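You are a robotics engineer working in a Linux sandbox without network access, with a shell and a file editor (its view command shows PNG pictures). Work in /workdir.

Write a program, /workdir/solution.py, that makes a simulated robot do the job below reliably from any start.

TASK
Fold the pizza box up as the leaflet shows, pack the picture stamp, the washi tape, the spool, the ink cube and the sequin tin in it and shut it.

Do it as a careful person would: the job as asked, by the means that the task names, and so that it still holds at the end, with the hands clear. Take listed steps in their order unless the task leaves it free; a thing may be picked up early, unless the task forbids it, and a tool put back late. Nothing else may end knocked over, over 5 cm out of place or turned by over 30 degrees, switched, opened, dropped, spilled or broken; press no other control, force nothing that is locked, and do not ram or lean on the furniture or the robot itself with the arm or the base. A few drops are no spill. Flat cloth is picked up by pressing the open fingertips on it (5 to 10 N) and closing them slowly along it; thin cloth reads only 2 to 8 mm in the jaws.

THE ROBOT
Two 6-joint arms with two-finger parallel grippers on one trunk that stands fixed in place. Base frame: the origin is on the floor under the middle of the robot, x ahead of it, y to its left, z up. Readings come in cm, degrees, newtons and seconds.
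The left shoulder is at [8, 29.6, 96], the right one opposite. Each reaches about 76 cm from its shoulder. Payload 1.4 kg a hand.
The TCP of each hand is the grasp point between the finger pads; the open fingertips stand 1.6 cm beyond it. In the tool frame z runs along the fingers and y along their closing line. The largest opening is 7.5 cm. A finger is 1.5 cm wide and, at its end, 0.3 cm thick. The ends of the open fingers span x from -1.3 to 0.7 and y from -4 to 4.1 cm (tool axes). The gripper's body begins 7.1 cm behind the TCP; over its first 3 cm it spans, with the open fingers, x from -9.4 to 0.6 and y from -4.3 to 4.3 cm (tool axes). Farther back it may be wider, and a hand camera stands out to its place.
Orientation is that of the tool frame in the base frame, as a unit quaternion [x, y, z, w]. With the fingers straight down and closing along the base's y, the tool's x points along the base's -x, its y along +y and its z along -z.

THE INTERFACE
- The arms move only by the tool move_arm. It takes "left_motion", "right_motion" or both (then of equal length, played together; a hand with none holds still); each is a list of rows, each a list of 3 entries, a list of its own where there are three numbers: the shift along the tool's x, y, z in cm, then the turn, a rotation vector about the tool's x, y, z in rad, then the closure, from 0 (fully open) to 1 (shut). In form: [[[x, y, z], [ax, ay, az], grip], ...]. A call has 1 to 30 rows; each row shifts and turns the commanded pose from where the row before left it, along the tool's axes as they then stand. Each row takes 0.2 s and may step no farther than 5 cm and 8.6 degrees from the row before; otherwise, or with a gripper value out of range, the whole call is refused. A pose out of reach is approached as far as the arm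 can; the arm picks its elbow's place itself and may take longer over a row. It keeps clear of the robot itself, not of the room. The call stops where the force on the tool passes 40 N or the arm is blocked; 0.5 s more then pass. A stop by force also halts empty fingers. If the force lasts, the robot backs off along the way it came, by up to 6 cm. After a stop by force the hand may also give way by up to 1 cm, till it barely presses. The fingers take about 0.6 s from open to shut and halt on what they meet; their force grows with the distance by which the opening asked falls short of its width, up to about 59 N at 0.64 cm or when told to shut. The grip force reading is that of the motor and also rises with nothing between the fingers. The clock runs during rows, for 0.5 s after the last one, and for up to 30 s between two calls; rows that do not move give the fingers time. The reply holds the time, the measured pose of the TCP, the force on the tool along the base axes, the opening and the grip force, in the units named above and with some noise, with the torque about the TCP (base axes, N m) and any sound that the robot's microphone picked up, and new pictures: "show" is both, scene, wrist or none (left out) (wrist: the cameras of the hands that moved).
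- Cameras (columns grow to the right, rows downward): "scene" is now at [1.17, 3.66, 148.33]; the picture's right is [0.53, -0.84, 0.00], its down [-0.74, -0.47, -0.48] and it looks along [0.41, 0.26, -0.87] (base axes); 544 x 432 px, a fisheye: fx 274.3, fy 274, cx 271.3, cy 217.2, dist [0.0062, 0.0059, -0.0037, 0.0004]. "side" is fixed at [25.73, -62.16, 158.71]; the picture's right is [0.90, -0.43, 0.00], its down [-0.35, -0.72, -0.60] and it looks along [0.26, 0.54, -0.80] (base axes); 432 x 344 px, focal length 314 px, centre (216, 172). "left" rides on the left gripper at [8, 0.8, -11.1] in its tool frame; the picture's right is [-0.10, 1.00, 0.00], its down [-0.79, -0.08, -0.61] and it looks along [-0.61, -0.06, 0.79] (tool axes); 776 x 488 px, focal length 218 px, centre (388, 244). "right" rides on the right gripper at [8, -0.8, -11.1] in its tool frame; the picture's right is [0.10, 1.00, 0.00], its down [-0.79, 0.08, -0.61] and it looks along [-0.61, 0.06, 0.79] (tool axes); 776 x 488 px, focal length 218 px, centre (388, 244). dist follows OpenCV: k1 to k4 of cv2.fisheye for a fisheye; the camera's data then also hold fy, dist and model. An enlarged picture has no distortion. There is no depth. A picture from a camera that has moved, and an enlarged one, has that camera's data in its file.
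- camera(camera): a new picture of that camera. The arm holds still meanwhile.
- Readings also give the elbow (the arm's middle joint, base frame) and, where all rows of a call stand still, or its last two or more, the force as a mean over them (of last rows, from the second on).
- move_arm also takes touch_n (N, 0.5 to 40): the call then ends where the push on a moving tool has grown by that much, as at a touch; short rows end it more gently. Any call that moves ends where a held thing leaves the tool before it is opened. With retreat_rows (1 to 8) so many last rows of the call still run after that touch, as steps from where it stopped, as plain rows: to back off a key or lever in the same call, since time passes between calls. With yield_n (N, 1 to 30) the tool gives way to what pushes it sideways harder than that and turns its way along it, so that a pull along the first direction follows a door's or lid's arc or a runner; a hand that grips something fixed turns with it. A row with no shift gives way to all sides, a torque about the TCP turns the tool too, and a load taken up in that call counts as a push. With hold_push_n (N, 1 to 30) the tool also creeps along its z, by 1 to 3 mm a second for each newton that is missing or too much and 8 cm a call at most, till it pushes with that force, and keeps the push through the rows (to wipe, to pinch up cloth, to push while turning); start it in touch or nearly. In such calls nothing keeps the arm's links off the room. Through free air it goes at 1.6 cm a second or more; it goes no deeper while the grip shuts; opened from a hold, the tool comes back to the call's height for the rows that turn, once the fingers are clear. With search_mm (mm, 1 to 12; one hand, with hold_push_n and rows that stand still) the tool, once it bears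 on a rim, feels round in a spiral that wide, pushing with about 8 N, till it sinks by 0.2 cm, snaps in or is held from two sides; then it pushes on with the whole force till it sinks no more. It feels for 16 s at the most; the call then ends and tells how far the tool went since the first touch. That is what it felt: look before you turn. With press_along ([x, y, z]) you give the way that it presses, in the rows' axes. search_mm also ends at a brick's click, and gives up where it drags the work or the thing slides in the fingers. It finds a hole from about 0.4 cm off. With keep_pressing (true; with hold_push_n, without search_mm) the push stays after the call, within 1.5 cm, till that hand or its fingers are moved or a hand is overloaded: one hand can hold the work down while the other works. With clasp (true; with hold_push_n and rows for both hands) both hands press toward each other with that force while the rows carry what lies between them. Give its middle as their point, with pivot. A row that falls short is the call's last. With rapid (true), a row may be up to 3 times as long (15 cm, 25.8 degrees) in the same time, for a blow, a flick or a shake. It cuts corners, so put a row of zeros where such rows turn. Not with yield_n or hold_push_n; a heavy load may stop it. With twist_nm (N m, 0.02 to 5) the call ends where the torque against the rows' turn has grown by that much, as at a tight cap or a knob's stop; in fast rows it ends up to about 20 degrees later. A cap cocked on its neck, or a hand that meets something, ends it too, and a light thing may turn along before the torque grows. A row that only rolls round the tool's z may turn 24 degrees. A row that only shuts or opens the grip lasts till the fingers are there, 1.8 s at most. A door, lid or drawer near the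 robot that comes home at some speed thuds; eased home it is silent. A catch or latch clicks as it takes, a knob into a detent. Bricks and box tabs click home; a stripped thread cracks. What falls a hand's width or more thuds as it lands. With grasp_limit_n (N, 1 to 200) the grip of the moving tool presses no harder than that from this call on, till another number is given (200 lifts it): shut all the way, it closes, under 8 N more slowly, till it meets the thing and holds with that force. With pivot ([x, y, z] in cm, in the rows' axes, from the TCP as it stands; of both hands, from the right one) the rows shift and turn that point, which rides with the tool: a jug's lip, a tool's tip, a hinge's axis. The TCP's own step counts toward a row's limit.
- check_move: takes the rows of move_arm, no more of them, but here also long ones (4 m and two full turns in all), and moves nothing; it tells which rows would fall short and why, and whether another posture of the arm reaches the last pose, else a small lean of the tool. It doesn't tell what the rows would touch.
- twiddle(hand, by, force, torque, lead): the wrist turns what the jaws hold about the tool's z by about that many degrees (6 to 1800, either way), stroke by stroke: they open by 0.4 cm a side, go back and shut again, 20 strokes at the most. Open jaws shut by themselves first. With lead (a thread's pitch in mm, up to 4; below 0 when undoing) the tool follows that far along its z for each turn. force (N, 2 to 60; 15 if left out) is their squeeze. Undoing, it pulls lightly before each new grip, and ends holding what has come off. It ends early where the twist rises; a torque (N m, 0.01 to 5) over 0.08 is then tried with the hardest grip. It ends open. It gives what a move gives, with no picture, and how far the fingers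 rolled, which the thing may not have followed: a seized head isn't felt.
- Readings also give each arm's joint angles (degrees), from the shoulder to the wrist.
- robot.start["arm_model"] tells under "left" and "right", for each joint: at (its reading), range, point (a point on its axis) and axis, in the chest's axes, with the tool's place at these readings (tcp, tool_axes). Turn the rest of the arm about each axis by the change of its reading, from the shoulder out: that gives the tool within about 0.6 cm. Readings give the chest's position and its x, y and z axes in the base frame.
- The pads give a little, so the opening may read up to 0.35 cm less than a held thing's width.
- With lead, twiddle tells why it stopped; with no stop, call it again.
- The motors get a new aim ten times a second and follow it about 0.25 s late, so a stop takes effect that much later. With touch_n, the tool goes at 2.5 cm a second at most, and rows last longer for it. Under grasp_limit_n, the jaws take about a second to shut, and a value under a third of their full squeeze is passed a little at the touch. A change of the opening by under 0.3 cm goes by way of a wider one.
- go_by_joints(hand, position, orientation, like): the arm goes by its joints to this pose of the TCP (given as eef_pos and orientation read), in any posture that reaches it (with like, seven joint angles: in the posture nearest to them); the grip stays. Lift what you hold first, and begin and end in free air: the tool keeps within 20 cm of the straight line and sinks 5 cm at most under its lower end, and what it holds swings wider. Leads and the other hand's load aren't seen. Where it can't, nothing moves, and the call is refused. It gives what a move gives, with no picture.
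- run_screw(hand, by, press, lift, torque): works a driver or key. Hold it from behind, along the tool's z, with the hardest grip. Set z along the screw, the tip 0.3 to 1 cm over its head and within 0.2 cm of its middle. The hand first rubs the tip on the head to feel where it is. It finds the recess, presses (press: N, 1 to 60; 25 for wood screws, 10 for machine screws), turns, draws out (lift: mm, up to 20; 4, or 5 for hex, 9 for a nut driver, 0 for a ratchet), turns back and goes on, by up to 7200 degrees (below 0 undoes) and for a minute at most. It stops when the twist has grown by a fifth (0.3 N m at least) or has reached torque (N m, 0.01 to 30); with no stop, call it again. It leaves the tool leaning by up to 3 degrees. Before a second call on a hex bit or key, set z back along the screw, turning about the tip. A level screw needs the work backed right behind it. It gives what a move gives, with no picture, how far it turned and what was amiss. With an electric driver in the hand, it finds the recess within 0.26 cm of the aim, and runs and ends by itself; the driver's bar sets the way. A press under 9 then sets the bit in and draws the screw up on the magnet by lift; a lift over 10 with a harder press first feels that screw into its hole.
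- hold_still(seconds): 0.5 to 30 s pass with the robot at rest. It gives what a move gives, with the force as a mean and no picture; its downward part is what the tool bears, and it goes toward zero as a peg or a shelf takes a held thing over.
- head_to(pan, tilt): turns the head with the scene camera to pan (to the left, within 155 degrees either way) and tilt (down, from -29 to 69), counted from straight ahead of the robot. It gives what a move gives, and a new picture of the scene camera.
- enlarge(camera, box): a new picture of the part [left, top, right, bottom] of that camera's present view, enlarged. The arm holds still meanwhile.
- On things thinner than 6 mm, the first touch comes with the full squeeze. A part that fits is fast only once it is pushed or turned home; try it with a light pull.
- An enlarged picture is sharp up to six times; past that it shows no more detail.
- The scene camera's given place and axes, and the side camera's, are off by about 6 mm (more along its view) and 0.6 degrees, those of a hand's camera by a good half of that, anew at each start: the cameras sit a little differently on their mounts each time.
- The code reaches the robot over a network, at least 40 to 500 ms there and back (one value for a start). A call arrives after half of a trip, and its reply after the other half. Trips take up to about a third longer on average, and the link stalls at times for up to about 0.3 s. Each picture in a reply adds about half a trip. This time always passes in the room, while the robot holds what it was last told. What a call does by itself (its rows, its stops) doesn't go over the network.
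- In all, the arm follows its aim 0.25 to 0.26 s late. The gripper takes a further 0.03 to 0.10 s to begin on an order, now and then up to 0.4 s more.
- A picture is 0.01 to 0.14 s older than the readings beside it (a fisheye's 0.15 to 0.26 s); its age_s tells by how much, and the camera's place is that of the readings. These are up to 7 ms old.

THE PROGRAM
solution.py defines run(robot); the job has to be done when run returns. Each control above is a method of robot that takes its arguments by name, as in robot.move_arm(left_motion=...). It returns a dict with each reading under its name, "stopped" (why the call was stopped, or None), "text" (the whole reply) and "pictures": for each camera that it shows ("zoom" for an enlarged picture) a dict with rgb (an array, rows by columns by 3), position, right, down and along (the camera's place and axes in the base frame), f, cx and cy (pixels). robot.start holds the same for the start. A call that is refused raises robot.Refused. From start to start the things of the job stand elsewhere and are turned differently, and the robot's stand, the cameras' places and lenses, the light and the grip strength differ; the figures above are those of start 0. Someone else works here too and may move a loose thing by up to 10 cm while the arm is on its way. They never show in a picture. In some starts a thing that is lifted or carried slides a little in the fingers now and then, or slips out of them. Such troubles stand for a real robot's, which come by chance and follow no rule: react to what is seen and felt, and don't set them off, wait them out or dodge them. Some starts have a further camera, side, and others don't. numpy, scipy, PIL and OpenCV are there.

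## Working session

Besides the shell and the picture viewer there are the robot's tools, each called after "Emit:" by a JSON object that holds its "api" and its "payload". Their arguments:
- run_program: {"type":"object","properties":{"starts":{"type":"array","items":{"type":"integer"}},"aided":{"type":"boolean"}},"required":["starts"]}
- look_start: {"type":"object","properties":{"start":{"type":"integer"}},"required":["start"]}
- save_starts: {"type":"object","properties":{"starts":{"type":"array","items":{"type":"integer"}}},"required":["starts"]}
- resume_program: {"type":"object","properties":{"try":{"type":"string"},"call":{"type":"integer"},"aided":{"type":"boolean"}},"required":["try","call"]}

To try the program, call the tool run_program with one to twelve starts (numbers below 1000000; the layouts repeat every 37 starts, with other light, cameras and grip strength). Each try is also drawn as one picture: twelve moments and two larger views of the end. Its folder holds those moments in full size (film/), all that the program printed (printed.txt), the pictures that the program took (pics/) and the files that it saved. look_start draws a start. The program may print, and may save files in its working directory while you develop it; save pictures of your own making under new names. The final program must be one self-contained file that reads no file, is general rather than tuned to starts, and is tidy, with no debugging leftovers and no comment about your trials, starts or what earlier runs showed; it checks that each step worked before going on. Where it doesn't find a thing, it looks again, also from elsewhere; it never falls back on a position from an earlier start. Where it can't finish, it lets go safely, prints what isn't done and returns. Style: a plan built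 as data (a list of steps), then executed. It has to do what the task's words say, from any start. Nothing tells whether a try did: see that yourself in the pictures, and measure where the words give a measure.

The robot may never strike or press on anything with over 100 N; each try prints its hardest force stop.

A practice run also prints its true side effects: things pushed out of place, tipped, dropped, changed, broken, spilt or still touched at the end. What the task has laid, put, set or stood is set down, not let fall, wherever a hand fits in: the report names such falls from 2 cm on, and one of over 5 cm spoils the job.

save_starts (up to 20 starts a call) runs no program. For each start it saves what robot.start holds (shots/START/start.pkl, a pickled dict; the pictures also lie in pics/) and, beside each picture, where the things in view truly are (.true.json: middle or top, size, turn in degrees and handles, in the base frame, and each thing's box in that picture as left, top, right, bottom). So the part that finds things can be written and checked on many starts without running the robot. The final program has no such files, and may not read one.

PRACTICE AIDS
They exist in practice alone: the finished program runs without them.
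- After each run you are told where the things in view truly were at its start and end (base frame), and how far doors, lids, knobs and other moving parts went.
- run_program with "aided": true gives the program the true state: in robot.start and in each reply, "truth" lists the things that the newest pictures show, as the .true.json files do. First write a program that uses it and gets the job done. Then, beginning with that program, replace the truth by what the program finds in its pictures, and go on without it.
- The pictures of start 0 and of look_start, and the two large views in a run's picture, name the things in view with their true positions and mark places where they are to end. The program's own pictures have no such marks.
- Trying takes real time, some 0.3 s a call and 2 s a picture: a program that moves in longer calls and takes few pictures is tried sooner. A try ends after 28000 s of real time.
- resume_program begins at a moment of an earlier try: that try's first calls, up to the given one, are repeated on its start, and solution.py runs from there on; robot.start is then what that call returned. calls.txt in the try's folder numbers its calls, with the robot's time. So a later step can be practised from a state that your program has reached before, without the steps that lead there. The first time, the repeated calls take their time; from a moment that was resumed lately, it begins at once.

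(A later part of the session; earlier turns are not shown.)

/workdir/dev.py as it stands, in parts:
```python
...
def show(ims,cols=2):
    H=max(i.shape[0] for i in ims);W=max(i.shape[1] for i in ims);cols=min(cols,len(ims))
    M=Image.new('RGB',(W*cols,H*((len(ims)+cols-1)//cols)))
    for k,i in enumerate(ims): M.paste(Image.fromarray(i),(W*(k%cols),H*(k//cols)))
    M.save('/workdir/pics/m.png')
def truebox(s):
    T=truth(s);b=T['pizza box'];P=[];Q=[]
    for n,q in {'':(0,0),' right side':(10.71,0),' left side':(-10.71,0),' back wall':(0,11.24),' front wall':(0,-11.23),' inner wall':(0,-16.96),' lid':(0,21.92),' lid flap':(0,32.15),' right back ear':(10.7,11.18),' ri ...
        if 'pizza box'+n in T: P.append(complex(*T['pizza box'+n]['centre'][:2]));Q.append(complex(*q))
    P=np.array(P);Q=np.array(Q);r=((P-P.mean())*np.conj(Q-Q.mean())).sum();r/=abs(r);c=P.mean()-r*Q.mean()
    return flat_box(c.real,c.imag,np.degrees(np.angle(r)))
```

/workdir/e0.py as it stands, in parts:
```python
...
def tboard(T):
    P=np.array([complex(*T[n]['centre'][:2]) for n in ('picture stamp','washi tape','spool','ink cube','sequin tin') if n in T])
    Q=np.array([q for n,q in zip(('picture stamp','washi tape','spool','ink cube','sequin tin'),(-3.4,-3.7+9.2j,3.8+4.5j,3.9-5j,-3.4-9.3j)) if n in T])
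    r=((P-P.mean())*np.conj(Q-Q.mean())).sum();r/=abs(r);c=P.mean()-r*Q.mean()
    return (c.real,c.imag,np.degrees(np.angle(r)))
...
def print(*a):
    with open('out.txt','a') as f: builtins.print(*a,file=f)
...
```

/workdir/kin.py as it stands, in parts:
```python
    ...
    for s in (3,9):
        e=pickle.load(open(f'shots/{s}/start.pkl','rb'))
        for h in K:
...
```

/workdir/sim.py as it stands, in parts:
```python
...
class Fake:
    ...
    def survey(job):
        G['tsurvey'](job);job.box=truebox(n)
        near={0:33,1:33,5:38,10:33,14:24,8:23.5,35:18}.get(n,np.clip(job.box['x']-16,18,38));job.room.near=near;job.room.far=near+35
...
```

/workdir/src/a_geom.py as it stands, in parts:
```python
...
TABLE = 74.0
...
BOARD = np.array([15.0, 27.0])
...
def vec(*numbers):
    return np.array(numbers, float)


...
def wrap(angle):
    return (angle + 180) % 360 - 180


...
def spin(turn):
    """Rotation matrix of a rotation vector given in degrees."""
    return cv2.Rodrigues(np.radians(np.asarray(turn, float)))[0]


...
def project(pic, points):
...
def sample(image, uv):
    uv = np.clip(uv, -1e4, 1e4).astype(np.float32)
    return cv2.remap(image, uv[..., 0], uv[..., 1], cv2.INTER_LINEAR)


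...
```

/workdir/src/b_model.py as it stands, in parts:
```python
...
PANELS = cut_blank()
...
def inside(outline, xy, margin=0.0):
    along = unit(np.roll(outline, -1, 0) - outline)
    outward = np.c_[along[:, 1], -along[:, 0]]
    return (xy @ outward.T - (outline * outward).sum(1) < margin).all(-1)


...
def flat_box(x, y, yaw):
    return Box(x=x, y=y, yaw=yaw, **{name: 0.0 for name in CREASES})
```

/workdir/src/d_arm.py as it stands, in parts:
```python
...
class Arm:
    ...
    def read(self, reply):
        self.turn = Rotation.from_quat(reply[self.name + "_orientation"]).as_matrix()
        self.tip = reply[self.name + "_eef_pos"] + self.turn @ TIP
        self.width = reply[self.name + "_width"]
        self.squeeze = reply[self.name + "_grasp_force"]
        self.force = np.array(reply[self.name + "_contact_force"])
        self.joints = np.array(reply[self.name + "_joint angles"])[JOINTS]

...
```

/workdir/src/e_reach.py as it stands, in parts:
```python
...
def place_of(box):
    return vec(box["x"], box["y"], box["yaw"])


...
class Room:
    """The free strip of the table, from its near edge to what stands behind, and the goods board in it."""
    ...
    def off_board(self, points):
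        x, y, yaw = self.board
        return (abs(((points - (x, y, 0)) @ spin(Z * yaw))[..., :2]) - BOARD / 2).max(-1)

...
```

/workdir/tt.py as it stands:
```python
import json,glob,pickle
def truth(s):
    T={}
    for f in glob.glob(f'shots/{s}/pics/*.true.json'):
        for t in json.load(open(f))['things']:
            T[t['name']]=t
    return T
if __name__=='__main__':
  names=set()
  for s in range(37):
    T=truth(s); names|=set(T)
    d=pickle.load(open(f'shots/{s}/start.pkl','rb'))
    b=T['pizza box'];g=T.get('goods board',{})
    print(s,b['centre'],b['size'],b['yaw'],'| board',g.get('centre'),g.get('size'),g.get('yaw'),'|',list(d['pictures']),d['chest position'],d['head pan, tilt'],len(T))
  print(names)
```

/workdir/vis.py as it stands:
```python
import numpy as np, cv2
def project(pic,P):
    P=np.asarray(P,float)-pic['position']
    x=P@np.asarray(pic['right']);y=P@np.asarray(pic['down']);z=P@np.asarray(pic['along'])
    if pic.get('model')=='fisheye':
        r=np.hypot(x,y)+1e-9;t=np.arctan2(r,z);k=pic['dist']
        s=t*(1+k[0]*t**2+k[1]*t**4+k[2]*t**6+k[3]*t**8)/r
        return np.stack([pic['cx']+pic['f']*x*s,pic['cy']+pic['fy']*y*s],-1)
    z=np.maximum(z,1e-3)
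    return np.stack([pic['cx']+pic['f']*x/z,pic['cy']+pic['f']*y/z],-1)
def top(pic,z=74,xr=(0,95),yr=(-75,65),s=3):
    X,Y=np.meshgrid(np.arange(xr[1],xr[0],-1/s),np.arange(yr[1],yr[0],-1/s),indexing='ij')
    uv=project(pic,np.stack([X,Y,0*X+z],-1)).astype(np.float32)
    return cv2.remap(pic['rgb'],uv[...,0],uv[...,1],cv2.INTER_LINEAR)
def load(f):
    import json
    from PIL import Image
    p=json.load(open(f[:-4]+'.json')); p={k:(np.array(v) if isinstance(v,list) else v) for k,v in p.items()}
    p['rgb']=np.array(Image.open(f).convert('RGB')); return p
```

```bash
cd /workdir && cat src/h_lid.py src/w_main.py
```

```text
# The lid.


def swung(box, swing):
    """The box with its lid swung up from the table by this angle, shared out as the two creases take it."""
    lid = np.interp(swing, (12, 50, 100, 180), (0, 10, 10, 90))
    return box.but({"back": swing - lid, "lid": lid})


def swing_of(box):
    return box["back"] + box["lid"]


class LiftLid(Task):
    """Lifts the lid and the back wall off the table by a wing, which pivots between the fingertips."""

    name = "back wall"
    HIGHEST = 54

    def done(self, job):
        return swing_of(job.box) > 8

    def grip(self, box, key, swing, z=0.0, width=0.0):
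        hand, flip, pitch = key
        tip = swung(box, swing).point(7.69 if hand == "right" else -7.69, 25, 2.6, "lid")
        return tip + Z * z, Pinch(box, f"{hand} wing", 0, flip, pitch, 0).upright, width

    def ways(self, box):
        ways, now = [], swing_of(box)
        for key in product(("right", "left"), (1, -1), (0, 12, 25, 35)):
            poses = [self.grip(box, key, now, 6, WIDEST), *(self.grip(box, key, s) for s in (now, 30, self.HIGHEST))]
            if not clashes(raised_edges(swung(box, self.HIGHEST), f"{key[0]} wing"), poses[-1]):
                ways.append(Way(key, poses, 0.1 * key[2]))
        return steadied(ways, clamps(box, (0, 22, 36)))

    def attempt(self, job, arm, key):
        box, body, now, rest = job.box, job.body, swing_of(job.box), 20
        body.move(arm, self.grip(box, key, now, 4, 3), self.grip(box, key, now, 0, 3), grasp_limit_n=200)
        body.move(arm, *[self.grip(box, key, now)] * 8, grasp_limit_n=9)
        body.move(arm, *(self.grip(box, key, swing) for swing in np.linspace(now, self.HIGHEST, 7)), pace=0.8)
        body.wait(8)
        body.move(arm, *(self.grip(box, key, swing) for swing in np.linspace(self.HIGHEST, rest, 6)), pace=1)
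        body.move(arm, *[self.grip(box, key, rest, 0, 2.5)] * 4, self.grip(box, key, rest, 6, 2.5))
        job.expect({"back": rest - 4, "lid": 0})


class ShutLid(Task):
    """Slips the fingers under the lid's end and swings it over, while the other hand holds the front wall.

    Then one finger keeps the lid down and the other backs the box, and the hand at the front tucks the flap in.
    """

    name = "lid"
    AJAR = 154

    def done(self, job):
        return swing_of(job.box) > 168 and job.box["flap"] > 80

    @staticmethod
    def behind(box, pinch, swing):
        """The pose that has pushed the lid this far. Late on it sinks straight down, so that the box does not slide."""
        if swing < 62:
            x, z = pinch.place(swung(box, swing).point(0, 30.07, 0, "lid"))
            return pinch.middle(x - 3.5 * cos(62) + 0.3, z - 3.5 * sin(62), -42, 0)
        radius = min(12.8, 5.5 / sin(max(swing - 90, 10)))
        return pinch.middle(*pinch.place(swung(box, swing).point(0, 13.78 + radius, -0.2, "lid")), -42, 0)

    @staticmethod
    def backing(box, pinch, swing, gap=0.0):
        """The pose with one fingertip on the lid and the other behind the back wall."""
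        x, z = pinch.place(swung(box, swing).point(0, 19.3, -0.1, "lid"))
        span = vec(CARD / 2 + gap - x, 3.6 - z)
        return pinch.inner(x, z, heading(span), np.linalg.norm(span))

    @staticmethod
    def tucking(box, pinch, swing, flap, gap=0.0):
        x, z = pinch.place(swung(box, swing).but({"flap": flap}).point(0, 32.3, -0.3 - gap, "flap"))
        return pinch.middle(x, z, -35, 0)

    def ways(self, box):
        def poses(pinch):
            x, z = pinch.place(box.point(0, 30.07, 0, "lid"))
            return [pinch.middle(x + 2.5, z + 6, -42, 0), pinch.middle(x + 2, max(0, z - 6), -42, 0),
                    *(self.behind(box, pinch, swing) for swing in (60, 90, 120, 150)), self.backing(box, pinch, 176)]

        rests = []
        for rest in clamps(box, (0, 22, 36)):
            if rest.key[:2] == ("front", 0):
                pinch = Pinch(box, *rest.key)
                more = [pinch.middle(5, 11, -35, 0), self.tucking(box, pinch, 171, 105)]
                rests.append(rest._replace(poses=rest.poses + more))
        return steadied(pinch_ways(box, "back", (0,), poses, NAMES), rests, 5)

    def attempt(self, job, arm, key):
        box, body, helper = job.box, job.body, job.other(arm)
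        back, rest = Pinch(box, "back", *key), job.resting[1]
        x, z = back.place(box.point(0, 30.07, 0, "lid"))
        low = max(0.3, z - 6)
        body.move(arm, back.middle(x + 2, low, -42, 0), back.middle(x - 1.5, low, -42, 0),
                  *(self.behind(box, back, swing) for swing in np.linspace(swing_of(box) + 5, 122, 12)), pace=0.9)
        job.unsteady(helper, 2.7)
        body.move(helper, Pinch(box, *rest).middle(4, 6.5, -10, 2), Pinch(box, *rest).middle(5, 11, -35, WIDEST))
        job.expect({"back": 90, "lid": 28})
        job.look(helper)
        back = Pinch(job.box, "back", *key)
        body.move(arm, *(self.behind(job.box, back, swing) for swing in (130, 140, self.AJAR - 3)),
                  *[self.backing(job.box, back, self.AJAR, 0.6)] * 3, pace=0.6)
        job.expect({"lid": self.AJAR - 90})
        job.look(helper)
        self.tuck(job, arm, Pinch(job.box, "back", *key), helper, Pinch(job.box, *rest))

    def tuck(self, job, arm, back, helper, front):
        box, body, swing = job.box, job.body, swing_of(job.box)
        lag = self.AJAR - swing
        body.move(arm, *[self.backing(box, back, self.AJAR, -0.1)] * 3, show='scene')
        body.move(helper, self.tucking(box, front, swing, box["flap"], 1.5))
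        body.move(helper, *(self.tucking(box, front, swing, flap) for flap in (box["flap"], 90, 112)), pace=0.5, show='scene')
        for s in np.linspace(swing, 171, 5)[1:]:
            body.move_both({arm: [self.backing(box, back, s + lag, -0.1)], helper: [self.tucking(box, front, s, 112)]},
                           pace=0.4, show='both')
        body.move(helper, self.tucking(box, front, 170, 112, 2), front.middle(5, 11, -35, WIDEST), pace=1.5, show='both')
        body.move(arm, *[self.backing(box, back, 177 + lag, -0.1)] * 2 * PAUSE, pace=0.3, show='scene')
        clear = self.backing(box, back, 160, 1)
        body.move(arm, clear, (clear[0] + 6 * Z + 2 * back.out, *clear[1:]), pace=1, show='scene')
        job.expect({"back": 88, "lid": 88, "flap": 92})


class PressLid(Task):
    """Presses the lid down level with the walls."""

    name = "lid"

    def done(self, job):
        return swing_of(job.box) > 178

    def ways(self, box):
        ways = []
        for yaw, lean in product(range(0, 360, 45), (0, 22, 36)):
            turn = hand_turn(box["yaw"] + yaw, lean, box["yaw"] + yaw)
            poses = [(box.point(0, -3, 5.39 + 0.6 * sin(lean) + z), turn, 5) for z in (7, 0)]
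            ways.append(Way((yaw, lean), poses, 0.1 * lean + 3 * abs(cos(yaw))))
        return ways

    def attempt(self, job, arm, key):
        tip, turn, width = next(way for way in self.ways(job.box) if way.key == key).poses[1]
        job.body.move(arm, (tip + 3 * Z, turn, width), *[arm.pressing((tip, turn, width), -4 * Z)] * 4 * PAUSE,
                      (tip + Z, turn, width), pace=0.6)
        job.expect({"back": 88, "lid": 92, "flap": 90})


# The job.

PARKED = {name: (vec(32, 42 * s, 97), hand_turn(20 * s, 20, 20 * s), WIDEST) for name, s in (("left", 1), ("right", -1))}


class Job:
    """What is known of the table, the box and the goods, and the work on them."""

    def __init__(self, robot):
        self.robot, self.body = robot, Body(robot)
        self.box = self.room = self.resting = None
        self.parked = set()
        self.goods = {}

    def expect(self, changes, shift=1.0, swivel=2.0):
        self.box = self.box.but(changes)

    def in_room(self, pose):
        """Where a pose given for a box at the origin lies now."""
        spins, tips = spread(place_of(self.box)[None], pose[0][None])
        return tips[0, 0], spins[0] @ pose[1], pose[2]

    def other(self, arm):
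        return self.body.arms[arm is self.body.left]

    def go(self, arm, pose):
        """Brings an arm to a pose, over everything that stands on the table."""
        self.unsteady(arm)
        self.parked.discard(arm)
        height = max(TABLE + 7, self.box.carry(MARK_AT, MARK_PANEL)[:, 2].max() + 2)
        tip, turn = arm.true(arm.tip, arm.turn)
        if np.linalg.norm((pose[0] - tip)[:2]) < 4 and np.linalg.norm(unspin(turn.T @ pose[1])) < 8:
            height = pose[0][2]
        if not (self.body.travel(arm, pose, height) or self.body.travel(arm, pose, height)):
            raise Trouble(f"the {arm.name} arm could not get to its place")

    def park(self, arm):
        if arm not in self.parked:
            self.go(arm, PARKED[arm.name])
            self.parked.add(arm)

    def steady(self, arm, rest):
        """Has an arm press the box to the table, or keep out of the way if there is no rest for it."""
        if rest is None:
            self.park(arm)
        elif not self.resting or self.resting[:2] != (arm, rest.key):
            worker = self.other(arm)
            if hand_gap([self.in_room(pose) for pose in rest.poses], (worker.tip, worker.turn, 0)) < 8:
                self.park(worker)
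            self.go(arm, self.in_room(rest.poses[0]))
            self.look(arm)
            tip, turn, width = self.in_room(rest.poses[1])
            if rest.key[0] == "press":
                self.body.move(arm, (tip + 0.7 * Z, turn, width), (tip + 0.15 * Z, turn, width), pace=1.5)
                self.body.hold_down(arm, 12)
            else:
                self.body.move(arm, self.in_room(rest.poses[0]), (tip, turn, width), *[(tip, turn, 0)] * 4, pace=1.5,
                               grasp_limit_n=200)
            self.resting = (arm, rest.key, (tip, turn, width))

    def unsteady(self, arm, height=4.3):
        """Takes an arm off the box, if it steadies it."""
        if self.resting and self.resting[0] is arm:
            _, key, (tip, turn, width) = self.resting
            self.resting = None
            if key[0] == "press":
                self.body.move(arm, (tip + 0.7 * Z, turn, width), pace=1)
            else:
                self.body.move(arm, *[(tip, turn, width)] * 3, (tip + height * Z, turn, width), pace=1)

    def let_go(self):
        for arm in self.body.arms:
            self.park(arm)

    def shift_box(self, arm, way, goal):
        self.park(self.other(arm))
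        self.go(arm, self.in_room(way.poses[0]))
        self.look(arm)
        move, start = self.body.move, place_of(self.box)
        over, on = map(self.in_room, way.poses)
        if way.key[0] == "press":
            step = (goal - start) * (1, 1, 0)
            goal = start + step
            pushed = [arm.pressing((on[0] + share * (step + 1.6 * unit(step)), *on[1:]), -Z * 11)
                      for share in (0, 0, 0.25, 0.5, 0.75, 1, 1)]
            move(arm, over, (on[0] + 0.5 * Z, *on[1:]))
            move(arm, *pushed, (on[0] + step + 0.5 * Z, *on[1:]), pace=1.0)
            self.box = placed(self.box, goal)
        else:
            move(arm, over, on, (*on[:2], 0), grasp_limit_n=200)
            path = []
            for share in np.linspace(0, 1, 7):
                self.box = placed(self.box, start + share * wrap(goal - start))
                path.append((*self.in_room(way.poses[1])[:2], 0))
            move(arm, *path, pace=1.5, swing=5)
            move(arm, *[self.in_room(way.poses[1])] * 2)
        move(arm, self.in_room(way.poses[0]))
        self.expect({}, 1.5, 4)

    def ready(self, tasks, later):
        """One of the tasks with an arm, a way and a rest for it, after moving the box if none can be reached."""
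        arms = self.body.arms
        for moves_left in range(4, -1, -1):
            origin, here = placed(self.box, (0, 0, 0)), place_of(self.box)
            wanted, needed = [task.ways(origin) for task in tasks], tasks[0].next_ways(origin)
            choices = ((task, self.room.choose(arms, ways, here, self.resting)) for task, ways in zip(tasks, wanted))
            choice = next(((task, *choice) for task, choice in choices if choice), None)
            if choice and (not needed or self.room.choose(arms, needed, here)):
                return choice
            coming = [task.ways(origin) for task in later]
            found = moves_left and (self.room.better_place(arms, self.box, wanted, needed, coming)
                                    or needed and not choice
                                    and self.room.better_place(arms, self.box, wanted, None, coming))
            if found:
                self.shift_box(*found)
            elif choice:
                return choice
            else:
                break
        raise Trouble(f"the {tasks[0].name} cannot be reached")

    def work(self, tasks, later):
        """Does the tasks of one step in whichever order suits, looking after every attempt."""
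        tasks = list(tasks)
        while tasks:
            task, arm, way, rest = self.ready(tasks, later)
            tasks.remove(task)
            self.approach(arm, way, rest)
            for _ in range(task.attempts):
                if task.done(self):
                    break
                before = arm, way.key, rest and rest.key
                _, arm, way, rest = self.ready([task], tasks or later)
                if (arm, way.key, rest and rest.key) != before or self.far_from(arm, way):
                    self.approach(arm, way, rest)
                task.attempt(self, arm, way.key)
                ways = task.ways(placed(self.box, (0, 0, 0)))
                self.go(arm, self.in_room(next((again for again in ways if again.key == way.key), way).poses[0]))
                self.look(arm)
            if not task.done(self):
                raise Trouble(f"the {task.name} did not come right in {task.attempts} attempts")

    def far_from(self, arm, way):
        return np.linalg.norm(self.in_room(way.poses[0])[0] - arm.tip) > 4

    def approach(self, arm, way, rest):
        self.steady(self.other(arm), rest)
        self.go(arm, self.in_room(way.poses[0]))
        self.look(arm)


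def make_plan():
    """The steps in the leaflet's order: what each is called, and its tasks."""
    middle = (-2, -1, 0, 1, 2)
    return [
        ("stand the sides up", [Fold(f"{hand} side", 5.13, 62, 140) for hand in ("right", "left")]),
        ("crease the sides", [PressSide(f"{hand} side") for hand in ("right", "left")]),
        ("turn the ears in", [TurnEar(f"{hand} {end} ear", least)
                              for end, least in (("back", 85), ("front", 66)) for hand in ("right", "left")]),
        ("lift the front edge", [Fold("inner", 4.93, 6, None, middle)]),
        ("raise the front wall", [RaiseFront()]),
        ("roll the inner wall into its slots", [RollIn()]),
        ("stand the wings and the flap up", [Fold("right wing", 4.28, 87, 163, (-2, 0, 2)),
                                             Fold("left wing", 4.28, 87, 163, (-2, 0, 2)),
                                             Fold("flap", 4.18, 55, 128, (-3, 0, 3))]),
        ("raise the back wall", [LiftLid()]),
        ("shut the lid", [ShutLid()]),
        ("press the lid home", [PressLid()]),
    ]


def run(robot):
    job, plan = Job(robot), make_plan()
    finished = 0
    try:
        job.survey()
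        for title, tasks in plan:
            job.work(tasks, [task for _, later in plan[finished + 1:finished + 2] for task in later])
            finished += 1
            print("done:", title)
    except (Trouble, robot.Refused) as trouble:
        print(f"stopped, as {trouble}; not done:", ", ".join(title for title, _ in plan[finished:]))
    job.let_go()
```

```bash
cd /workdir && cat src/x_dbg.py e0.py e.py sim.py ev.py dev.py lr.sh lg.py mk.sh
```

```text
import time,pickle
from PIL import Image
np.set_printoptions(precision=2,suppress=True,linewidth=170)
def tr(r):
    o=[]
    for t in r.get('truth',[]):
        n=t['name'].replace('pizza box','').strip().replace('right ','R').replace('left ','L').replace('front ','f').replace('back ','b').replace('lid w','w')
        if 'now' in t and abs(t['now'])>1.5: o.append(f"{n} {t['now']:.0f}")
        if n=='': o.append(f"{t['centre'][0]},{t['centre'][1]},{t['yaw']:.0f}"+(f" t{t['tilt']}" if t['tilt'] else ''))
    return '; '.join(sorted(o))
TN={'front wall':'front','wall top':'top','inner wall':'inner','back wall':'back','lid flap':'flap','right lid wing':'right wing','left lid wing':'left wing'}
def tbox(r,box=None):
    box=box or flat_box(0,0,0);ch={}
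    for t in r['truth']:
        n=t['name'].replace('pizza box','').strip()
        if n=='': ch.update(x=t['centre'][0],y=t['centre'][1],yaw=t['yaw'])
        elif 'now' in t: ch[TN.get(n,n)]=t['now']
    return box.but(ch)
def dump(box,pic,tag,n=[0]):
    im=pic['rgb'].copy()
    flat,panel,_,oc=visible_edges(box,pic,edge_image(pic,box))
    for (u,v),o in zip(project(pic,box.carry(flat,panel)),oc):
        cv2.circle(im,(int(u+.5),int(v+.5)),1,(0,0,255) if o else (255,0,0),-1)
    n[0]+=1;Image.fromarray(im).save(f'{n[0]:03d}_{tag}.jpg',quality=90)
def patch(robot):
    if 'arm_model' not in robot.start: robot.start['arm_model']=ARM_MODEL
def rep(b,arm,tag):
    print(tag,(arm.tip-arm.command[0]).round(1),arm.force.round(0),arm.width,b.reply[arm.name+'_grasp_force'],tr(b.reply),b.reply['stopped'] or '',*[l for l in b.reply['text'].split('\n') if 'sound' in l or 'click' in l or 'heard' in l])
ARM_MODEL= {'left': {'at': [11.4, 20.19, 0.0, 86.66, 73.43, 90.21, 11.26], 'range': [[-148.0, 173.0], [-88.0, 118.0], [0.0, 0.0], [2.0, 175.0], [-88.0, 88.0], [2.0, 178.0], [-118.0, 118.0]], 'point': [[6.0, 30.0, -4.09], [7.96, 29.6, 0.0], [7.96, 29.6, 0.0], [16.89, 27.8, 24.78], [41.58, 22.82, 23.42], [45.42, 22.05, 16.0], [41.53, 22.85, 12.49]], 'axis': [[0.0, 0.0, -1.0], [0.1977, 0.9803, 0.0], [0.0, 0.0, 0.0], [0.1977, 0.9803, 0.0], [0.1977, 0.9803, 0.0], [0.9802, -0.1977, -0.0049], [0.004, -0.0046, 1.0]], 'slides': [False, False, False, False, False, False, False], 'tcp': [37.08, 22.92, -0.59], 'tool_axes': [[-1.0, 0.0026, 0.004], [0.0026, 1.0, 0.0046], [-0.004, 0.0046, -1.0]]}, 'right': {'at': [45.01, 18.99, 0.0, 88.32, 72.58, 90.1, 44.83], 'range': [[-148.0, 173.0], [-88.0, 118.0], [0.0, 0.0], [2.0, 175.0], [-88.0, 88.0], [2.0, 178.0], [-118.0, 118.0]], 'point': [[6.0, -30.0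, -4.09], [7.41, -28.58, 0.0], [7.41, -28.58, 0.0], [13.49, -22.51, 24.96], [31.29, -4.71, 23.4], [34.09, -1.9, 16.01], [31.31, -4.7, 12.47]], 'axis': [[0.0, 0.0, 1.0], [-0.7072, 0.707, 0.0], [0.0, 0.0, 0.0], [-0.7072, 0.707, 0.0], [-0.7072, 0.707, 0.0], [-0.707, -0.7072, -0.002], [0.0027, 0.0001, -1.0]], 'slides': [False, False, False, False, False, False, False], 'tcp': [26.94, -4.71, -0.64], 'tool_axes': [[-1.0, -0.0031, -0.0027], [-0.0031, 1.0, 0.0001], [0.0027, 0.0001, -1.0]]}}
LOG=[];DATA=[]
_note=Body.note
def note(s,r):
    _note(s,r);LOG.append(({k:v for k,v in r.items() if k!='pictures'},{a.name:a.command for a in s.arms}))
    if r['stopped'] or 'out of reach' in r['text']: print('  !!',len(LOG),str(r['stopped'])[:40],[l[:100] for l in r['text'].split('\n') if 'out of reach' in l])
    for l in r['text'].split('\n'):
        if 'sound' in l or 'click' in l or 'heard' in l or 'thud' in l: print('  ))',len(LOG),l[:100])
Body.note=note
def flush():
    pickle.dump(LOG,open('log.pkl','wb'));pickle.dump(DATA,open('data.pkl','wb'))
def jpg(pic): return dict(pic,rgb=cv2.imencode('.jpg',pic['rgb'],[1,97])[1])
NEAR={(51,-14):33,(39,-10):23.5}
def tboard(T):
    P=np.array([complex(*T[n]['centre'][:2]) for n in ('picture stamp','washi tape','spool','ink cube','sequin tin') if n in T])
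    Q=np.array([q for n,q in zip(('picture stamp','washi tape','spool','ink cube','sequin tin'),(-3.4,-3.7+9.2j,3.8+4.5j,3.9-5j,-3.4-9.3j)) if n in T])
    r=((P-P.mean())*np.conj(Q-Q.mean())).sum();r/=abs(r);c=P.mean()-r*Q.mean()
    return (c.real,c.imag,np.degrees(np.angle(r)))
def calib(job,arm):
    pic=job.robot.enlarge(camera=arm.name,box=[300,165,476,275])['pictures']['zoom']
    m=find_mount(arm,pic);print('mount',arm.name,m)
    if m is not None: arm.mount=m
def tsurvey(job):
    r=job.robot.start
    job.box=tbox(r);T={t['name']:t for t in r['truth']}
    near=NEAR.get((round(job.box['x']),round(job.box['y'])),job.box['x']-16)
    job.room=Room(near,near+35,tboard(T));print('room',near,np.round(job.room.board,1))
def tlook(job,arm):
    if not arm.mount.any() and arm.width>7.4: calib(job,arm)
    r=job.robot.camera(camera=arm.name)
    pic=arm.view(r['pictures'][arm.name]);exp=job.box;e0=arm.error
    job.box=tbox(r,job.box)
    if job.body.clicks or job.box['flap']>80: job.box=tbox(job.robot.camera(camera='scene'),job.box)
    _,arm.error,m,_=fit(job.box,pic,arm.tip,arm.error,[.2,.2,.2,.8,.8,.8] if arm.error.any() else [.5,.5,.5,2,2,2],{})
    DATA.append(dict(pic=jpg(pic),box=dict(job.box),expected=dict(exp),tip=arm.tip,turn=arm.turn,error=arm.error,before=e0,arm=arm.name,truth=r['truth'],call=len(LOG),width=arm.width,joints=arm.joints))
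    ch=' '.join(f'{k} {job.box[k]:.1f}' if k in('x','y') else f'{k} {job.box[k]:.0f}' for k in job.box if abs(wrap(job.box[k]-LAST.get(k,0)))>(.45 if k in('x','y') else 1.5))
    for k in job.box:
        if abs(wrap(job.box[k]-LAST.get(k,0)))>(.45 if k in('x','y') else 1.5): LAST[k]=job.box[k]
    if ch or m.get('all',0)<.5: print(f" L{len(DATA)-1} c{CALLS[0]}/{len(LOG)} t{job.body.reply['clock']:.0f} {arm.name[0]} m{m.get('all',0):.1f}",ch.replace('right ','R').replace('left ','L').replace('front e','fe').replace('back e','be'))
LAST={}
Job.survey=tsurvey;Job.look=tlook
_sb=Job.shift_box
def sb(job,arm,way,goal):
    print('shift',arm.name,way.key,place_of(job.box).round(0),goal.round(0));_sb(job,arm,way,goal)
Job.shift_box=sb
CALLS=[0]
class Counted:
    def __init__(s,r): s.r=r;s.start=r.start;s.Refused=r.Refused;patch(r)
    def __getattr__(s,n):
        CALLS[0]+=1;return getattr(s.r,n)
import builtins
def print(*a):
    with open('out.txt','a') as f: builtins.print(*a,file=f)
def resume(robot,first,last=99,box={},near=None):
    job=Job(robot);plan=make_plan()
    r=robot.head_to(pan=-10,tilt=60);robot.start['truth']=robot.start['truth']+r['truth']
    job.box=tbox(robot.start,flat_box(0,0,0).but(box))
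    job.room=Room(near[0],near[0]+35,near[1])
    for arm in job.body.arms: arm.mount=vec(*near[2][arm.name])
    for i in range(first,min(last,len(plan))):
        job.work(plan[i][1],[t for _,l in plan[i+1:i+2] for t in l]);print('done',plan[i][0])
    return job
ROOMS={8:(23.5,(47.3,25,-84.8),dict(right=(.28,-.09,-.42),left=(-.03,.48,-.08))),0:(33,(51.3,18.4,-65)),14:(24,(32.8,26.8,174))}
_run=run
def run(robot):
    try: main(Counted(robot))
    except Trouble as t: print('TROUBLE',t)
    finally: flush()
def shot(job,cam,tag,pts):
    r=job.robot.camera(camera=cam);pic=r['pictures'][cam]
    if cam!='scene' and cam!='side':
        arm=getattr(job.body,cam);pic=shifted(arm.view(pic),arm.tip,arm.error)
    uv=project(pic,np.array(pts));c=uv.mean(0);h=max(20,abs(uv-c).max()*1.1)
    H,W=pic['rgb'].shape[:2]
    bx=[int(max(0,c[0]-h)),int(max(0,c[1]-h)),int(min(W,c[0]+h)),int(min(H,c[1]+h))]
    Image.fromarray(job.robot.enlarge(camera=cam,box=bx)['pictures']['zoom']['rgb']).save(tag+'.jpg')
TRAY={**LOCKED,'left back ear':77,'right back ear':77}
def main(robot): _run(robot)
from dev import *
import dev,sys
G=vars(dev)
exec(open('src/x_dbg.py').read(),G);exec(open('e0.py').read(),G)
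class Fake:
    class Refused(Exception): pass
    def __init__(s,n):
        s.start=pickle.load(open(f'shots/{n}/start.pkl','rb'));s.start['truth']=list(truth(n).values())
        s.arms={a:Arm(a,s.start) for a in('left','right')};s.r=dict(s.start,stopped=None,text='');s.clock=0;s.bad=0
    def move_arm(s,**k):
        r=s.r=dict(s.r)
        for n,a in s.arms.items():
            rows=k.get(n+'_motion')
            if not rows: continue
            p=np.array(r[n+'_eef_pos']);R=Rotation.from_quat(r[n+'_orientation']).as_matrix();worst=99
            for sh,tu,g in rows:
                assert np.linalg.norm(sh)<=5.0 and np.degrees(np.linalg.norm(tu))<=8.6,(sh,tu)
                p=p+R@sh;R=R@spin(np.degrees(tu));j,m=a.solve(p+R@TIP,R)
                if m<worst: worst=m;w=(p.round(0),j.round(0))
            if worst<-14 and V: print('   margin',n,worst.round(0),*w)
            s.bad+=worst<-14
            r[n+'_eef_pos']=p;r[n+'_orientation']=Rotation.from_matrix(R).as_quat();r[n+'_width']=7.5*(1-g)
            if m>-50: r[n+'_joint angles']=np.insert(j,2,0)
        s.clock+=.2*len(rows or [0]*len(k.get('left_motion',[])))+.8
        return r
Fake.hold_still=lambda s,seconds:s.r
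def look(job,arm): job.robot.clock+=.5
Job.look=look
G['rep']=lambda *a:0
_seat=RollIn.seat
def seat(s,job,*a): job.body.clicks=2;_seat(s,job,*a)
RollIn.seat=seat
V=len(sys.argv)==2;G['print']=print
Body.note=G['_note']
for n in map(int,sys.argv[1:]) if len(sys.argv)>1 else range(37):
    out=[];t=time.time()
    if not V: G['print']=lambda *a:out.append(' '.join(map(str,a)))
    def survey(job):
        G['tsurvey'](job);job.box=truebox(n)
        near={0:33,1:33,5:38,10:33,14:24,8:23.5,35:18}.get(n,np.clip(job.box['x']-16,18,38));job.room.near=near;job.room.far=near+35
    Job.survey=survey
    f=Fake(n);G['_run'](f)
    print(n,f'cpu {time.time()-t:.0f} clock {f.clock:.0f} bad {f.bad}',''.join('|' if o[:4]=='done' else o[6]+('p' if 'press' in o else 'c') if o[:5]=='shift' else '' if o[:4]=='room' else ' '+o[:50] for o in out))
from dev import *
import sys
from multiprocessing import Pool
exec(open('src/x_dbg.py').read())
cv2.setNumThreads(1)
ROOMS={8:(23.5,(47.3,25,-84.8)),0:(33,(51.3,18.4,-65)),14:(24,(32.8,26.8,174))}
def known(d): return {TN.get(n,n):t['now'] for t in d['truth'] if 'now' in t for n in [t['name'].replace('pizza box','').strip()]}
def cases(run,sel=None):
    D=pickle.load(open(f'runs/{run}/data.pkl','rb'))
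    return [(run,i,D[i-1],D[i]) for i in range(1,len(D)) if sel is None or i in sel]
def one(c):
    run,i,p,d=c;pic=dict(d['pic'],rgb=cv2.imdecode(d['pic']['rgb'],1))
    exp=Box(d['expected']);prev=p['box'];T=Box(d['box']);K=known(d)
    ch=[k for k in CREASES if abs(exp[k]-prev[k])>.01 or abs(T[k]-exp[k])>8]
    spans={k:(min(exp[k],prev[k],T[k])-20,max(exp[k],prev[k],T[k])+25) for k in ch}
    moved=bool(ch) or abs(exp['x']-T['x'])+abs(exp['y']-T['y'])>.3 or exp['x']!=prev['x']
    loose={**dict(zip(('x','y','yaw'),(1,1,2.5) if moved else (.2,.2,.4))),**{k:15 if k in ch else 1.5 for k in CREASES}}
    t=time.time()
    n=ROOMS[int(run.split('start')[1])];room=Room(n[0],n[0]+35,n[1])
    F=Fit(Sight(pic,exp,room),exp,d['tip'],d['before'],[.2,.2,.2,.7,.7,.35] if d['before'].any() else [.7,.7,.6,3,3,2],loose);box,e,m=F.solve(spans)
    if m.get('all',0)<.65: F.values=F.known;F.roam(5,15);box,e,m=F.solve(spans)
    rel=box.local(d['tip']+e[:3])-T.local(d['tip']+d['error'][:3]);dy=wrap(box['yaw']-e[5]-T['yaw']+d['error'][5])
    err={k:box[k]-K[k] for k in K}
    return run,i,rel,dy,err,ch,m,time.time()-t,(box,e),{k:(exp[k],K[k]) for k in K}
if __name__=='__main__':
    if sys.argv[1]=='v':
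        ims=[]
        for a in sys.argv[2:]:
            run,i=a.split(':');c=cases(run,[int(i)])[0];r=one(c);d=c[3]
            ims.append(draw(r[8][0],shifted(dict(d['pic'],rgb=cv2.imdecode(d['pic']['rgb'],1)),d['tip'],r[8][1]))[0:360,110:670])
        show(ims,2)
    else:
        R=Pool(2).map(one,[c for run in sys.argv[1:] for c in cases(run)])
        for run,i,rel,dy,err,ch,m,t,_,K in R:
            bad={k:v for k,v in err.items() if abs(v)>3.5}
            if bad or abs(rel).max()>.35 or abs(dy)>1.5 or m.get('all',0)<.5:
                print(f"{run}:{i}",rel.round(1),f"{dy:.0f} m{m.get('all',0):.1f}",*[f"{k}{'*'*(k in ch)} {K[k][0]:.0f}>{K[k][1]:.0f} err {v:.0f} m{m.get(k,-1):.1f};" for k,v in bad.items()])
        print(len(R),'rel',np.median([abs(r[2]) for r in R],0),'t',np.mean([r[7] for r in R]))
        print(*[f"{k} {np.median(v):.1f}/{np.percentile(abs(np.array(v)),85):.1f};" for k in CREASES for v in [[r[4][k] for r in R if k in r[4] and k in r[5]]] if v])
import glob,json,pickle,time
from PIL import Image
for f in sorted(glob.glob('/workdir/src/[a-w]_*.py')): exec(compile(open(f).read(),f,'exec'))
np.set_printoptions(precision=2,suppress=True,linewidth=170)
from vis import load
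from tt import truth
def draw(box,pic,k=1):
    im=cv2.resize(pic['rgb'],None,fx=k,fy=k,interpolation=cv2.INTER_CUBIC)
    flat,panel,n,_,oc=Sight(pic,box).marks(box,pic)
    for (u,v),o in zip(project(pic,box.carry(flat,panel)),oc):
        cv2.circle(im,(int((u+.5)*k),int((v+.5)*k)),1,(0,0,255) if o else (255,0,0),-1)
    return im
def show(ims,cols=2):
    H=max(i.shape[0] for i in ims);W=max(i.shape[1] for i in ims);cols=min(cols,len(ims))
    M=Image.new('RGB',(W*cols,H*((len(ims)+cols-1)//cols)))
    for k,i in enumerate(ims): M.paste(Image.fromarray(i),(W*(k%cols),H*(k//cols)))
    M.save('/workdir/pics/m.png')
def truebox(s):
    T=truth(s);b=T['pizza box'];P=[];Q=[]
    for n,q in {'':(0,0),' right side':(10.71,0),' left side':(-10.71,0),' back wall':(0,11.24),' front wall':(0,-11.23),' inner wall':(0,-16.96),' lid':(0,21.92),' lid flap':(0,32.15),' right back ear':(10.7,11.18),' right front ear':(10.7,-11.24),' left front ear':(-10.7,-11.24),' right lid wing':(9.69,22.26)}.items():
        if 'pizza box'+n in T: P.append(complex(*T['pizza box'+n]['centre'][:2]));Q.append(complex(*q))
    P=np.array(P);Q=np.array(Q);r=((P-P.mean())*np.conj(Q-Q.mean())).sum();r/=abs(r);c=P.mean()-r*Q.mean()
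    return flat_box(c.real,c.imag,np.degrees(np.angle(r)))
R=$(ls -t runs | head -1); cat runs/$R/out.txt; A=$1; B=$2; C=$3; shift 3; [ $# = 0 ] && set front top inner; python3 lg.py $R $A $B $C "$@" | sed 's/left front ear/Le/;s/right front ear/Re/;s/left side/Ls/;s/right side/Rs/;s/  */ /g;s/stopped in row.*/!/' | cut -c1-140
from dev import *
import sys
exec(open('src/x_dbg.py').read())
L=pickle.load(open(f'runs/{sys.argv[1]}/log.pkl','rb'));n=sys.argv[2]
B=flat_box(0,0,0)
for i,(r,c) in list(enumerate(L))[int(sys.argv[3]):int(sys.argv[4])]:
    B=tbox(r,B);T=Rotation.from_quat(r[n+'_orientation']).as_matrix();t=r[n+'_eef_pos']+T@TIP
    if len(sys.argv)>9 and str(B)==globals().get('last'): continue
    last=str(B);print(i,t.round(1),(t-c[n][0]).round(1),np.round(r[n+'_contact_force']),r[n+'_width'],r[n+'_grasp_force']," ".join(f"{k} {v:.1f}" for k,v in B.items() if k in sys.argv[5:]),B["x"],B["y"],(r["stopped"] or "")[:18])
cd /workdir; cat src/[a-x]_*.py e0.py e.py > solution.py; python3 -m py_compile solution.py; date +%T
```

```bash
cd /workdir && cat > t1.py <<'EOF'
from dev import *
ims=[]
for s in (0,1,5,35):
    d=pickle.load(open(f'runs/033_start{s}/survey.pkl','rb'))
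    print(s,{k:(v['rgb'].shape,v.get('model'),round(v['f'])) for k,v in d.items() if k!='truth'})
    ims.append(d['scene']['rgb'])
show(ims,2)
EOF
python3 t1.py; ls runs/033_start0; cat runs/033_start0/calls.txt | head -20
```

```text
0 {'scene': ((432, 544, 3), 'fisheye', 274), 'left': ((488, 776, 3), None, 218), 'right': ((488, 776, 3), None, 218), 'zoom': ((544, 544, 3), None, 664)}
1 {'scene': ((432, 544, 3), 'fisheye', 274), 'left': ((488, 776, 3), None, 218), 'right': ((488, 776, 3), None, 218), 'zoom': ((544, 544, 3), None, 664)}
5 {'scene': ((432, 544, 3), 'fisheye', 274), 'left': ((488, 776, 3), None, 218), 'right': ((488, 776, 3), None, 218), 'zoom': ((544, 544, 3), None, 664)}
35 {'scene': ((432, 544, 3), 'fisheye', 274), 'left': ((488, 776, 3), None, 218), 'right': ((488, 776, 3), None, 218), 'zoom': ((544, 544, 3), None, 664)}
calls.txt
film
film.png
log.pkl
pics
printed.txt
solution.py
survey.pkl
1 2.2 s move_arm
2 5.5 s move_arm
3 7.1 s head_to
4 7.3 s camera
5 7.6 s enlarge
6 7.9 s camera
7 8.1 s enlarge
8 8.4 s enlarge
9 10.6 s head_to
```

View /workdir/pics/m.png

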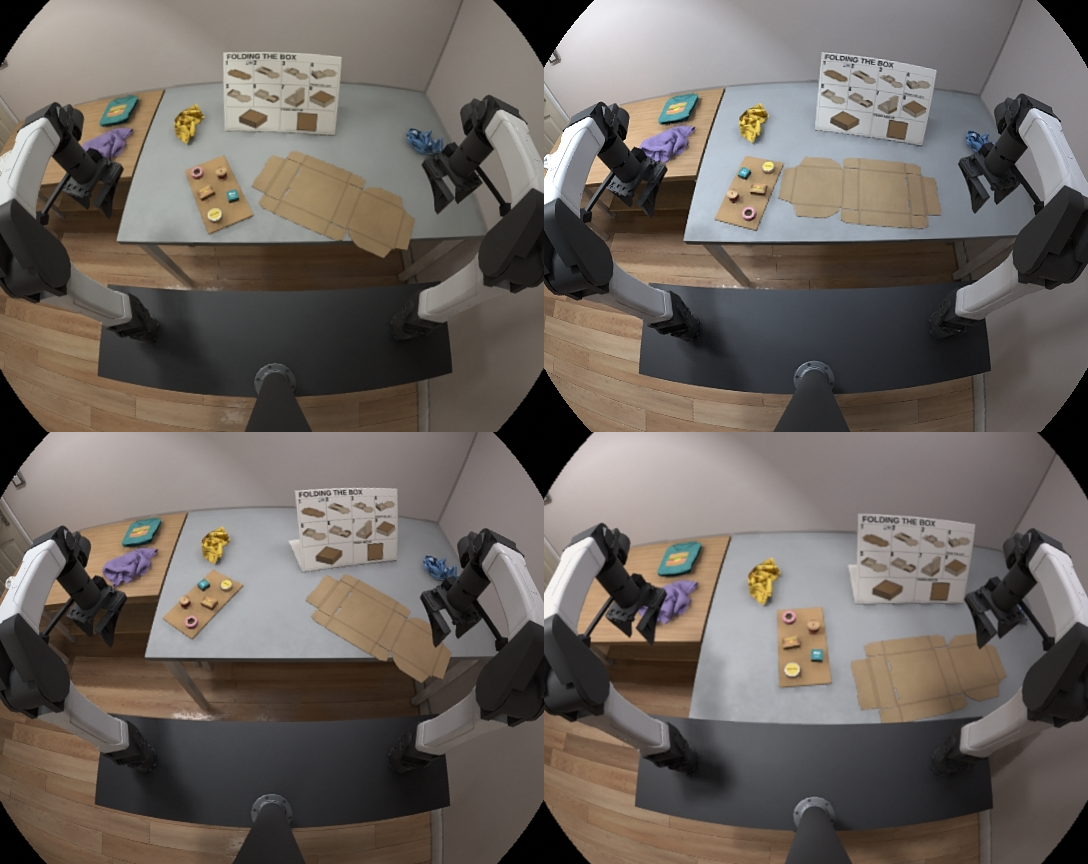

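```bash
cd /workdir && cat > src/g_find.py <<'EOF'
# Finding things on the table.


def from_above(pic, low, high, height, step):
    """A grid of points at a height, and the logarithms of the colours that the picture shows there."""
    x, y = np.mgrid[low[0]:high[0]:step, low[1]:high[1]:step]
    points = np.stack([x, y, np.full_like(x, height)], -1)
    return points, np.log(sample(pic["rgb"], project(pic, points)).astype(np.float32) + 10)


def best_cover(points, layers, reach, yaws):
    """The place where shapes cover most; layers pairs each map of gains with a shape's weight at given points."""
    step = points[1, 0, 0] - points[0, 0, 0]
    offsets = np.moveaxis(np.indices((2 * int(reach / step) + 1,) * 2) - int(reach / step), 0, -1) * step
    found = []
    for yaw in yaws:
        local = offsets @ spin(Z * yaw)[:2, :2]
        score = sum(cv2.filter2D(gain.astype(np.float32), -1, shape(local).astype(np.float32),
                                 borderType=cv2.BORDER_CONSTANT) for gain, shape in layers)
        found.append((float(score.max()), *points.reshape(-1, 3)[score.argmax(), :2], yaw))
    return max(found)[0], vec(*max(found)[1:])


def find_layout(pic):
    """The flat blank and the room around it, from the head camera; None if they do not show."""
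    step = 0.5
    points, logs = from_above(pic, (10, -80), (90, 70), TABLE, step)
    x, y = points[..., 0], points[..., 1]
    warmth, light = logs[..., 0] - logs[..., 2], logs[..., 1]
    middle = (x > 38) & (x < 62) & (abs(y) < 35)
    plain = np.median(logs[middle & (warmth < np.percentile(warmth[middle], 25))], 0)
    warmth, light = warmth - plain[0] + plain[2], light - plain[1]
    grey = (abs(warmth) < 0.17) & (light > -0.45)
    near = x[np.argmax(np.convolve(grey[:, abs(y[0] + 5) < 40].mean(1) > 0.15, np.ones(16), "valid") == 16), 0]
    left = y[0, grey[(x[:, 0] > near) & (x[:, 0] < near + 45)].mean(0) > 0.35].max()
    dark = cv2.dilate(((light < -0.6) & (warmth < 0.25)).astype(np.uint8), np.ones((5, 5))) > 0
    known = (x > near) & ~dark
    gain = np.where(y < left, np.clip((warmth - 0.3) / 0.12, -1, 1), -1) * known

    def blank(xy, margin=0.05):
        return np.any([inside(outline, xy, margin) for *_, outline in PANELS.values()], 0)

    area, place = best_cover(points, [(gain, blank)], 36, range(0, 360, 3))
    taken = blank((points[..., :2] - place[:2]) @ spin(Z * place[2])[:2, :2], 2.0)
    gain = np.where(grey | (y > left) | taken & (gain > 0) | (x < near), -1, 1) * ~dark
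    board_area, board = best_cover(points, [(gain, lambda xy: (abs(xy) < BOARD / 2).all(-1))], 16, range(0, 180, 3))
    if area * step ** 2 < 650 or board_area * step ** 2 < 220:
        return None
    room = Room(near, near + 35, board)
    busy = cv2.morphologyEx(logs, cv2.MORPH_GRADIENT, np.ones((3, 3))).max(-1) > 0.35
    behind = busy & ~taken & (room.off_board(points) > 3) & (x > near + 26) & (y > -35) & (y < 25)
    room.far = min(room.far, np.sort(np.r_[x[behind], [np.inf] * 20])[15])
    return flat_box(*place), room


EOF
cat > t1.py <<'EOF'
from dev import *
exec(open('e0.py').read().split('def tboard')[1].split('def calib')[0].join(['def tboard','']))
def rep(s,pic):
    t=time.time();r=find_layout(pic)
    if r is None: print(s,None);return
    b,room=r;T=truebox(s);tb=np.array(tboard(truth(s)));e=room.board-tb;e[2]=(e[2]+90)%180-90
    print(s,place_of(T).round(0),wrap(place_of(b)-place_of(T)).round(1),e.round(1),room.near,room.far)
for s in (0,1,5,10,14,35):
    rep(s,pickle.load(open(f'runs/033_start{s}/survey.pkl','rb'))['scene'])
for s in range(37): rep(s,pickle.load(open(f'shots/{s}/start.pkl','rb'))['pictures']['scene'])
EOF
time OMP_NUM_THREADS=1 python3 t1.py | sed 's/  */ /g'
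```

```text
0 [ 51. -14. 153.] [ 0.1 -0.9 0.3] [ 0.2 -0.4 2.2] 33.5 68.5
1 [ 51. -24. -6.] [ 0.3 1.2 -0.5] [0.1 1.2 0.6] 33.5 68.5
5 [ 55. -31. 144.] [ 0.3 -0.7 -0.3] [ 1. -0.2 -1.4] 39.0 74.0
10 [ 51. -29. 172.] [ 0.6 -0.1 -1.1] [0.4 0.2 1.7] 34.0 69.0
14 [ 44. -10. 153.] [ 1. 0.5 -0.4] [ 1.2 0.7 -0.2] 24.5 59.5
35 [ 33. -31. -172.] [-0.5 -0.1 0.9] [0.1 0.2 0.7] 18.5 53.5
0 None
1 [ 51. -24. -6.] [ 0.3 1.2 -0.5] [0.1 1.2 0.6] 33.5 67.5
2 [ 41. -7. -179.] [ 1.1 -0.3 1.8] [1.1 0.3 0.6] 30.0 58.0
3 [ 33. -1. 160.] [-0.2 0.6 1.9] [0. 1.3 0.8] 19.0 49.0
4 [ 44. -15. -179.] [ 0.4 -0.3 -0.5] [ 13.9 -76.7 72.5] 28.5 55.5
5 NoneTraceback (most recent call last):
  File "/workdir/t1.py", line 10, in <module>
    for s in range(37): rep(s,pickle.load(open(f'shots/{s}/start.pkl','rb'))['pictures']['scene'])
                        ~~~^^^^^^^^^^^^^^^^^^^^^^^^^^^^^^^^^^^^^^^^^^^^^^^^^^^^^^^^^^^^^^^^^^^^^^^
  File "/workdir/t1.py", line 4, in rep
    t=time.time();r=find_layout(pic)
                    ~~~~~~~~~~~^^^^^
  File "/workdir/src/g_find.py", line 35, in find_layout
    left = y[0, grey[(x[:, 0] > near) & (x[:, 0] < near + 45)].mean(0) > 0.35].max()
    return umr_maximum(a, axis, None, out, keepdims, initial, where)
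ValueError: zero-size array to reduction operation maximum which has no identity

real	0m21.785s
user	0m21.101s
sys	0m0.348s
```

```bash
cd /workdir && cat > t2.py <<'EOF'
from dev import *
for s,n in ((0,33),(1,33),(5,38.5),(10,33.5),(14,23.5),(35,18.5),(8,23.5)):
    T=truth(s);print(s,n,[(k[:14],round(t['centre'][0]-n,1),t['centre'][1]) for k,t in T.items() if 'pizza' not in k and 'centre' in t and k not in('picture stamp','washi tape','spool','ink cube','sequin tin')])
d=pickle.load(open('shots/0/start.pkl','rb'));print(d.keys())
EOF
python3 t2.py
```

```text
0 33 [('goods board', 18.3, 18.4)]
1 33 []
5 38.5 []
10 33.5 [('goods board', 20.1, 7.3)]
14 23.5 [('goods board', 9.3, 26.8)]
35 18.5 [('goods board', 24.9, 3.8)]
8 23.5 []
dict_keys(['stopped', 'text', 'clock', 'left_eef_pos', 'left_orientation', 'left_contact_force', 'left_moment', 'left_width', 'left_grasp_force', 'left_joint angles', 'left_elbow', 'right_eef_pos', 'right_orientation', 'right_contact_force', 'right_moment', 'right_width', 'right_grasp_force', 'right_joint angles', 'right_elbow', 'chest position', 'chest axes', 'head pan, tilt', 'pictures', 'arm_model'])
```

```bash
cd /workdir && cat > t2.py <<'EOF'
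from dev import *
out={}
for s in range(37):
    P=pickle.load(open(f'shots/{s}/start.pkl','rb'))['pictures'];r=[]
    for c in ('scene',):
        pic=P[c]
        points,logs=from_above(pic,(12,-40),(48,45),TABLE,.5);w=logs[...,0]-logs[...,2];w-=np.percentile(w,25)
        b=(w>.25)*1.;g=((abs(w)<.15)&(logs[...,1]>4.2))*1.
        sc=np.array([(b[i-6:i-2].mean(0)*g[i:i+4].mean(0)).sum()+0 for i in range(6,66)])
        r.append((points[6+sc.argmax(),0,0]+1,int(sc.max())))
    out[s]=r[0] if r[0][1]>22 else (18.5,r[0])
print(out)
EOF
python3 t2.py | sed 's/np.float64//g'
```

```text
{0: ((35.0), 112), 1: ((35.0), 164), 2: ((31.0), 101), 3: ((39.5), 24), 4: ((29.5), 155), 5: ((39.5), 126), 6: ((24.5), 159), 7: ((35.0), 114), 8: ((24.5), 161), 9: ((34.0), 91), 10: ((35.0), 146), 11: (18.5, ((42.5), 6)), 12: ((29.5), 160), 13: ((29.5), 162), 14: ((25.5), 118), 15: ((30.0), 157), 16: ((35.0), 108), 17: ((34.5), 153), 18: ((30.0), 166), 19: ((28.5), 150), 20: (18.5, ((43.0), 12)), 21: ((24.5), 96), 22: ((31.0), 160), 23: ((34.0), 114), 24: ((25.0), 115), 25: ((35.5), 152), 26: ((29.5), 120), 27: ((25.0), 158), 28: (18.5, ((45.5), 18)), 29: ((30.5), 136), 30: ((24.5), 159), 31: ((24.0), 158), 32: ((24.5), 160), 33: ((24.5), 104), 34: (18.5, ((43.0), 19)), 35: (18.5, ((40.0), 10)), 36: ((29.0), 154)}
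```

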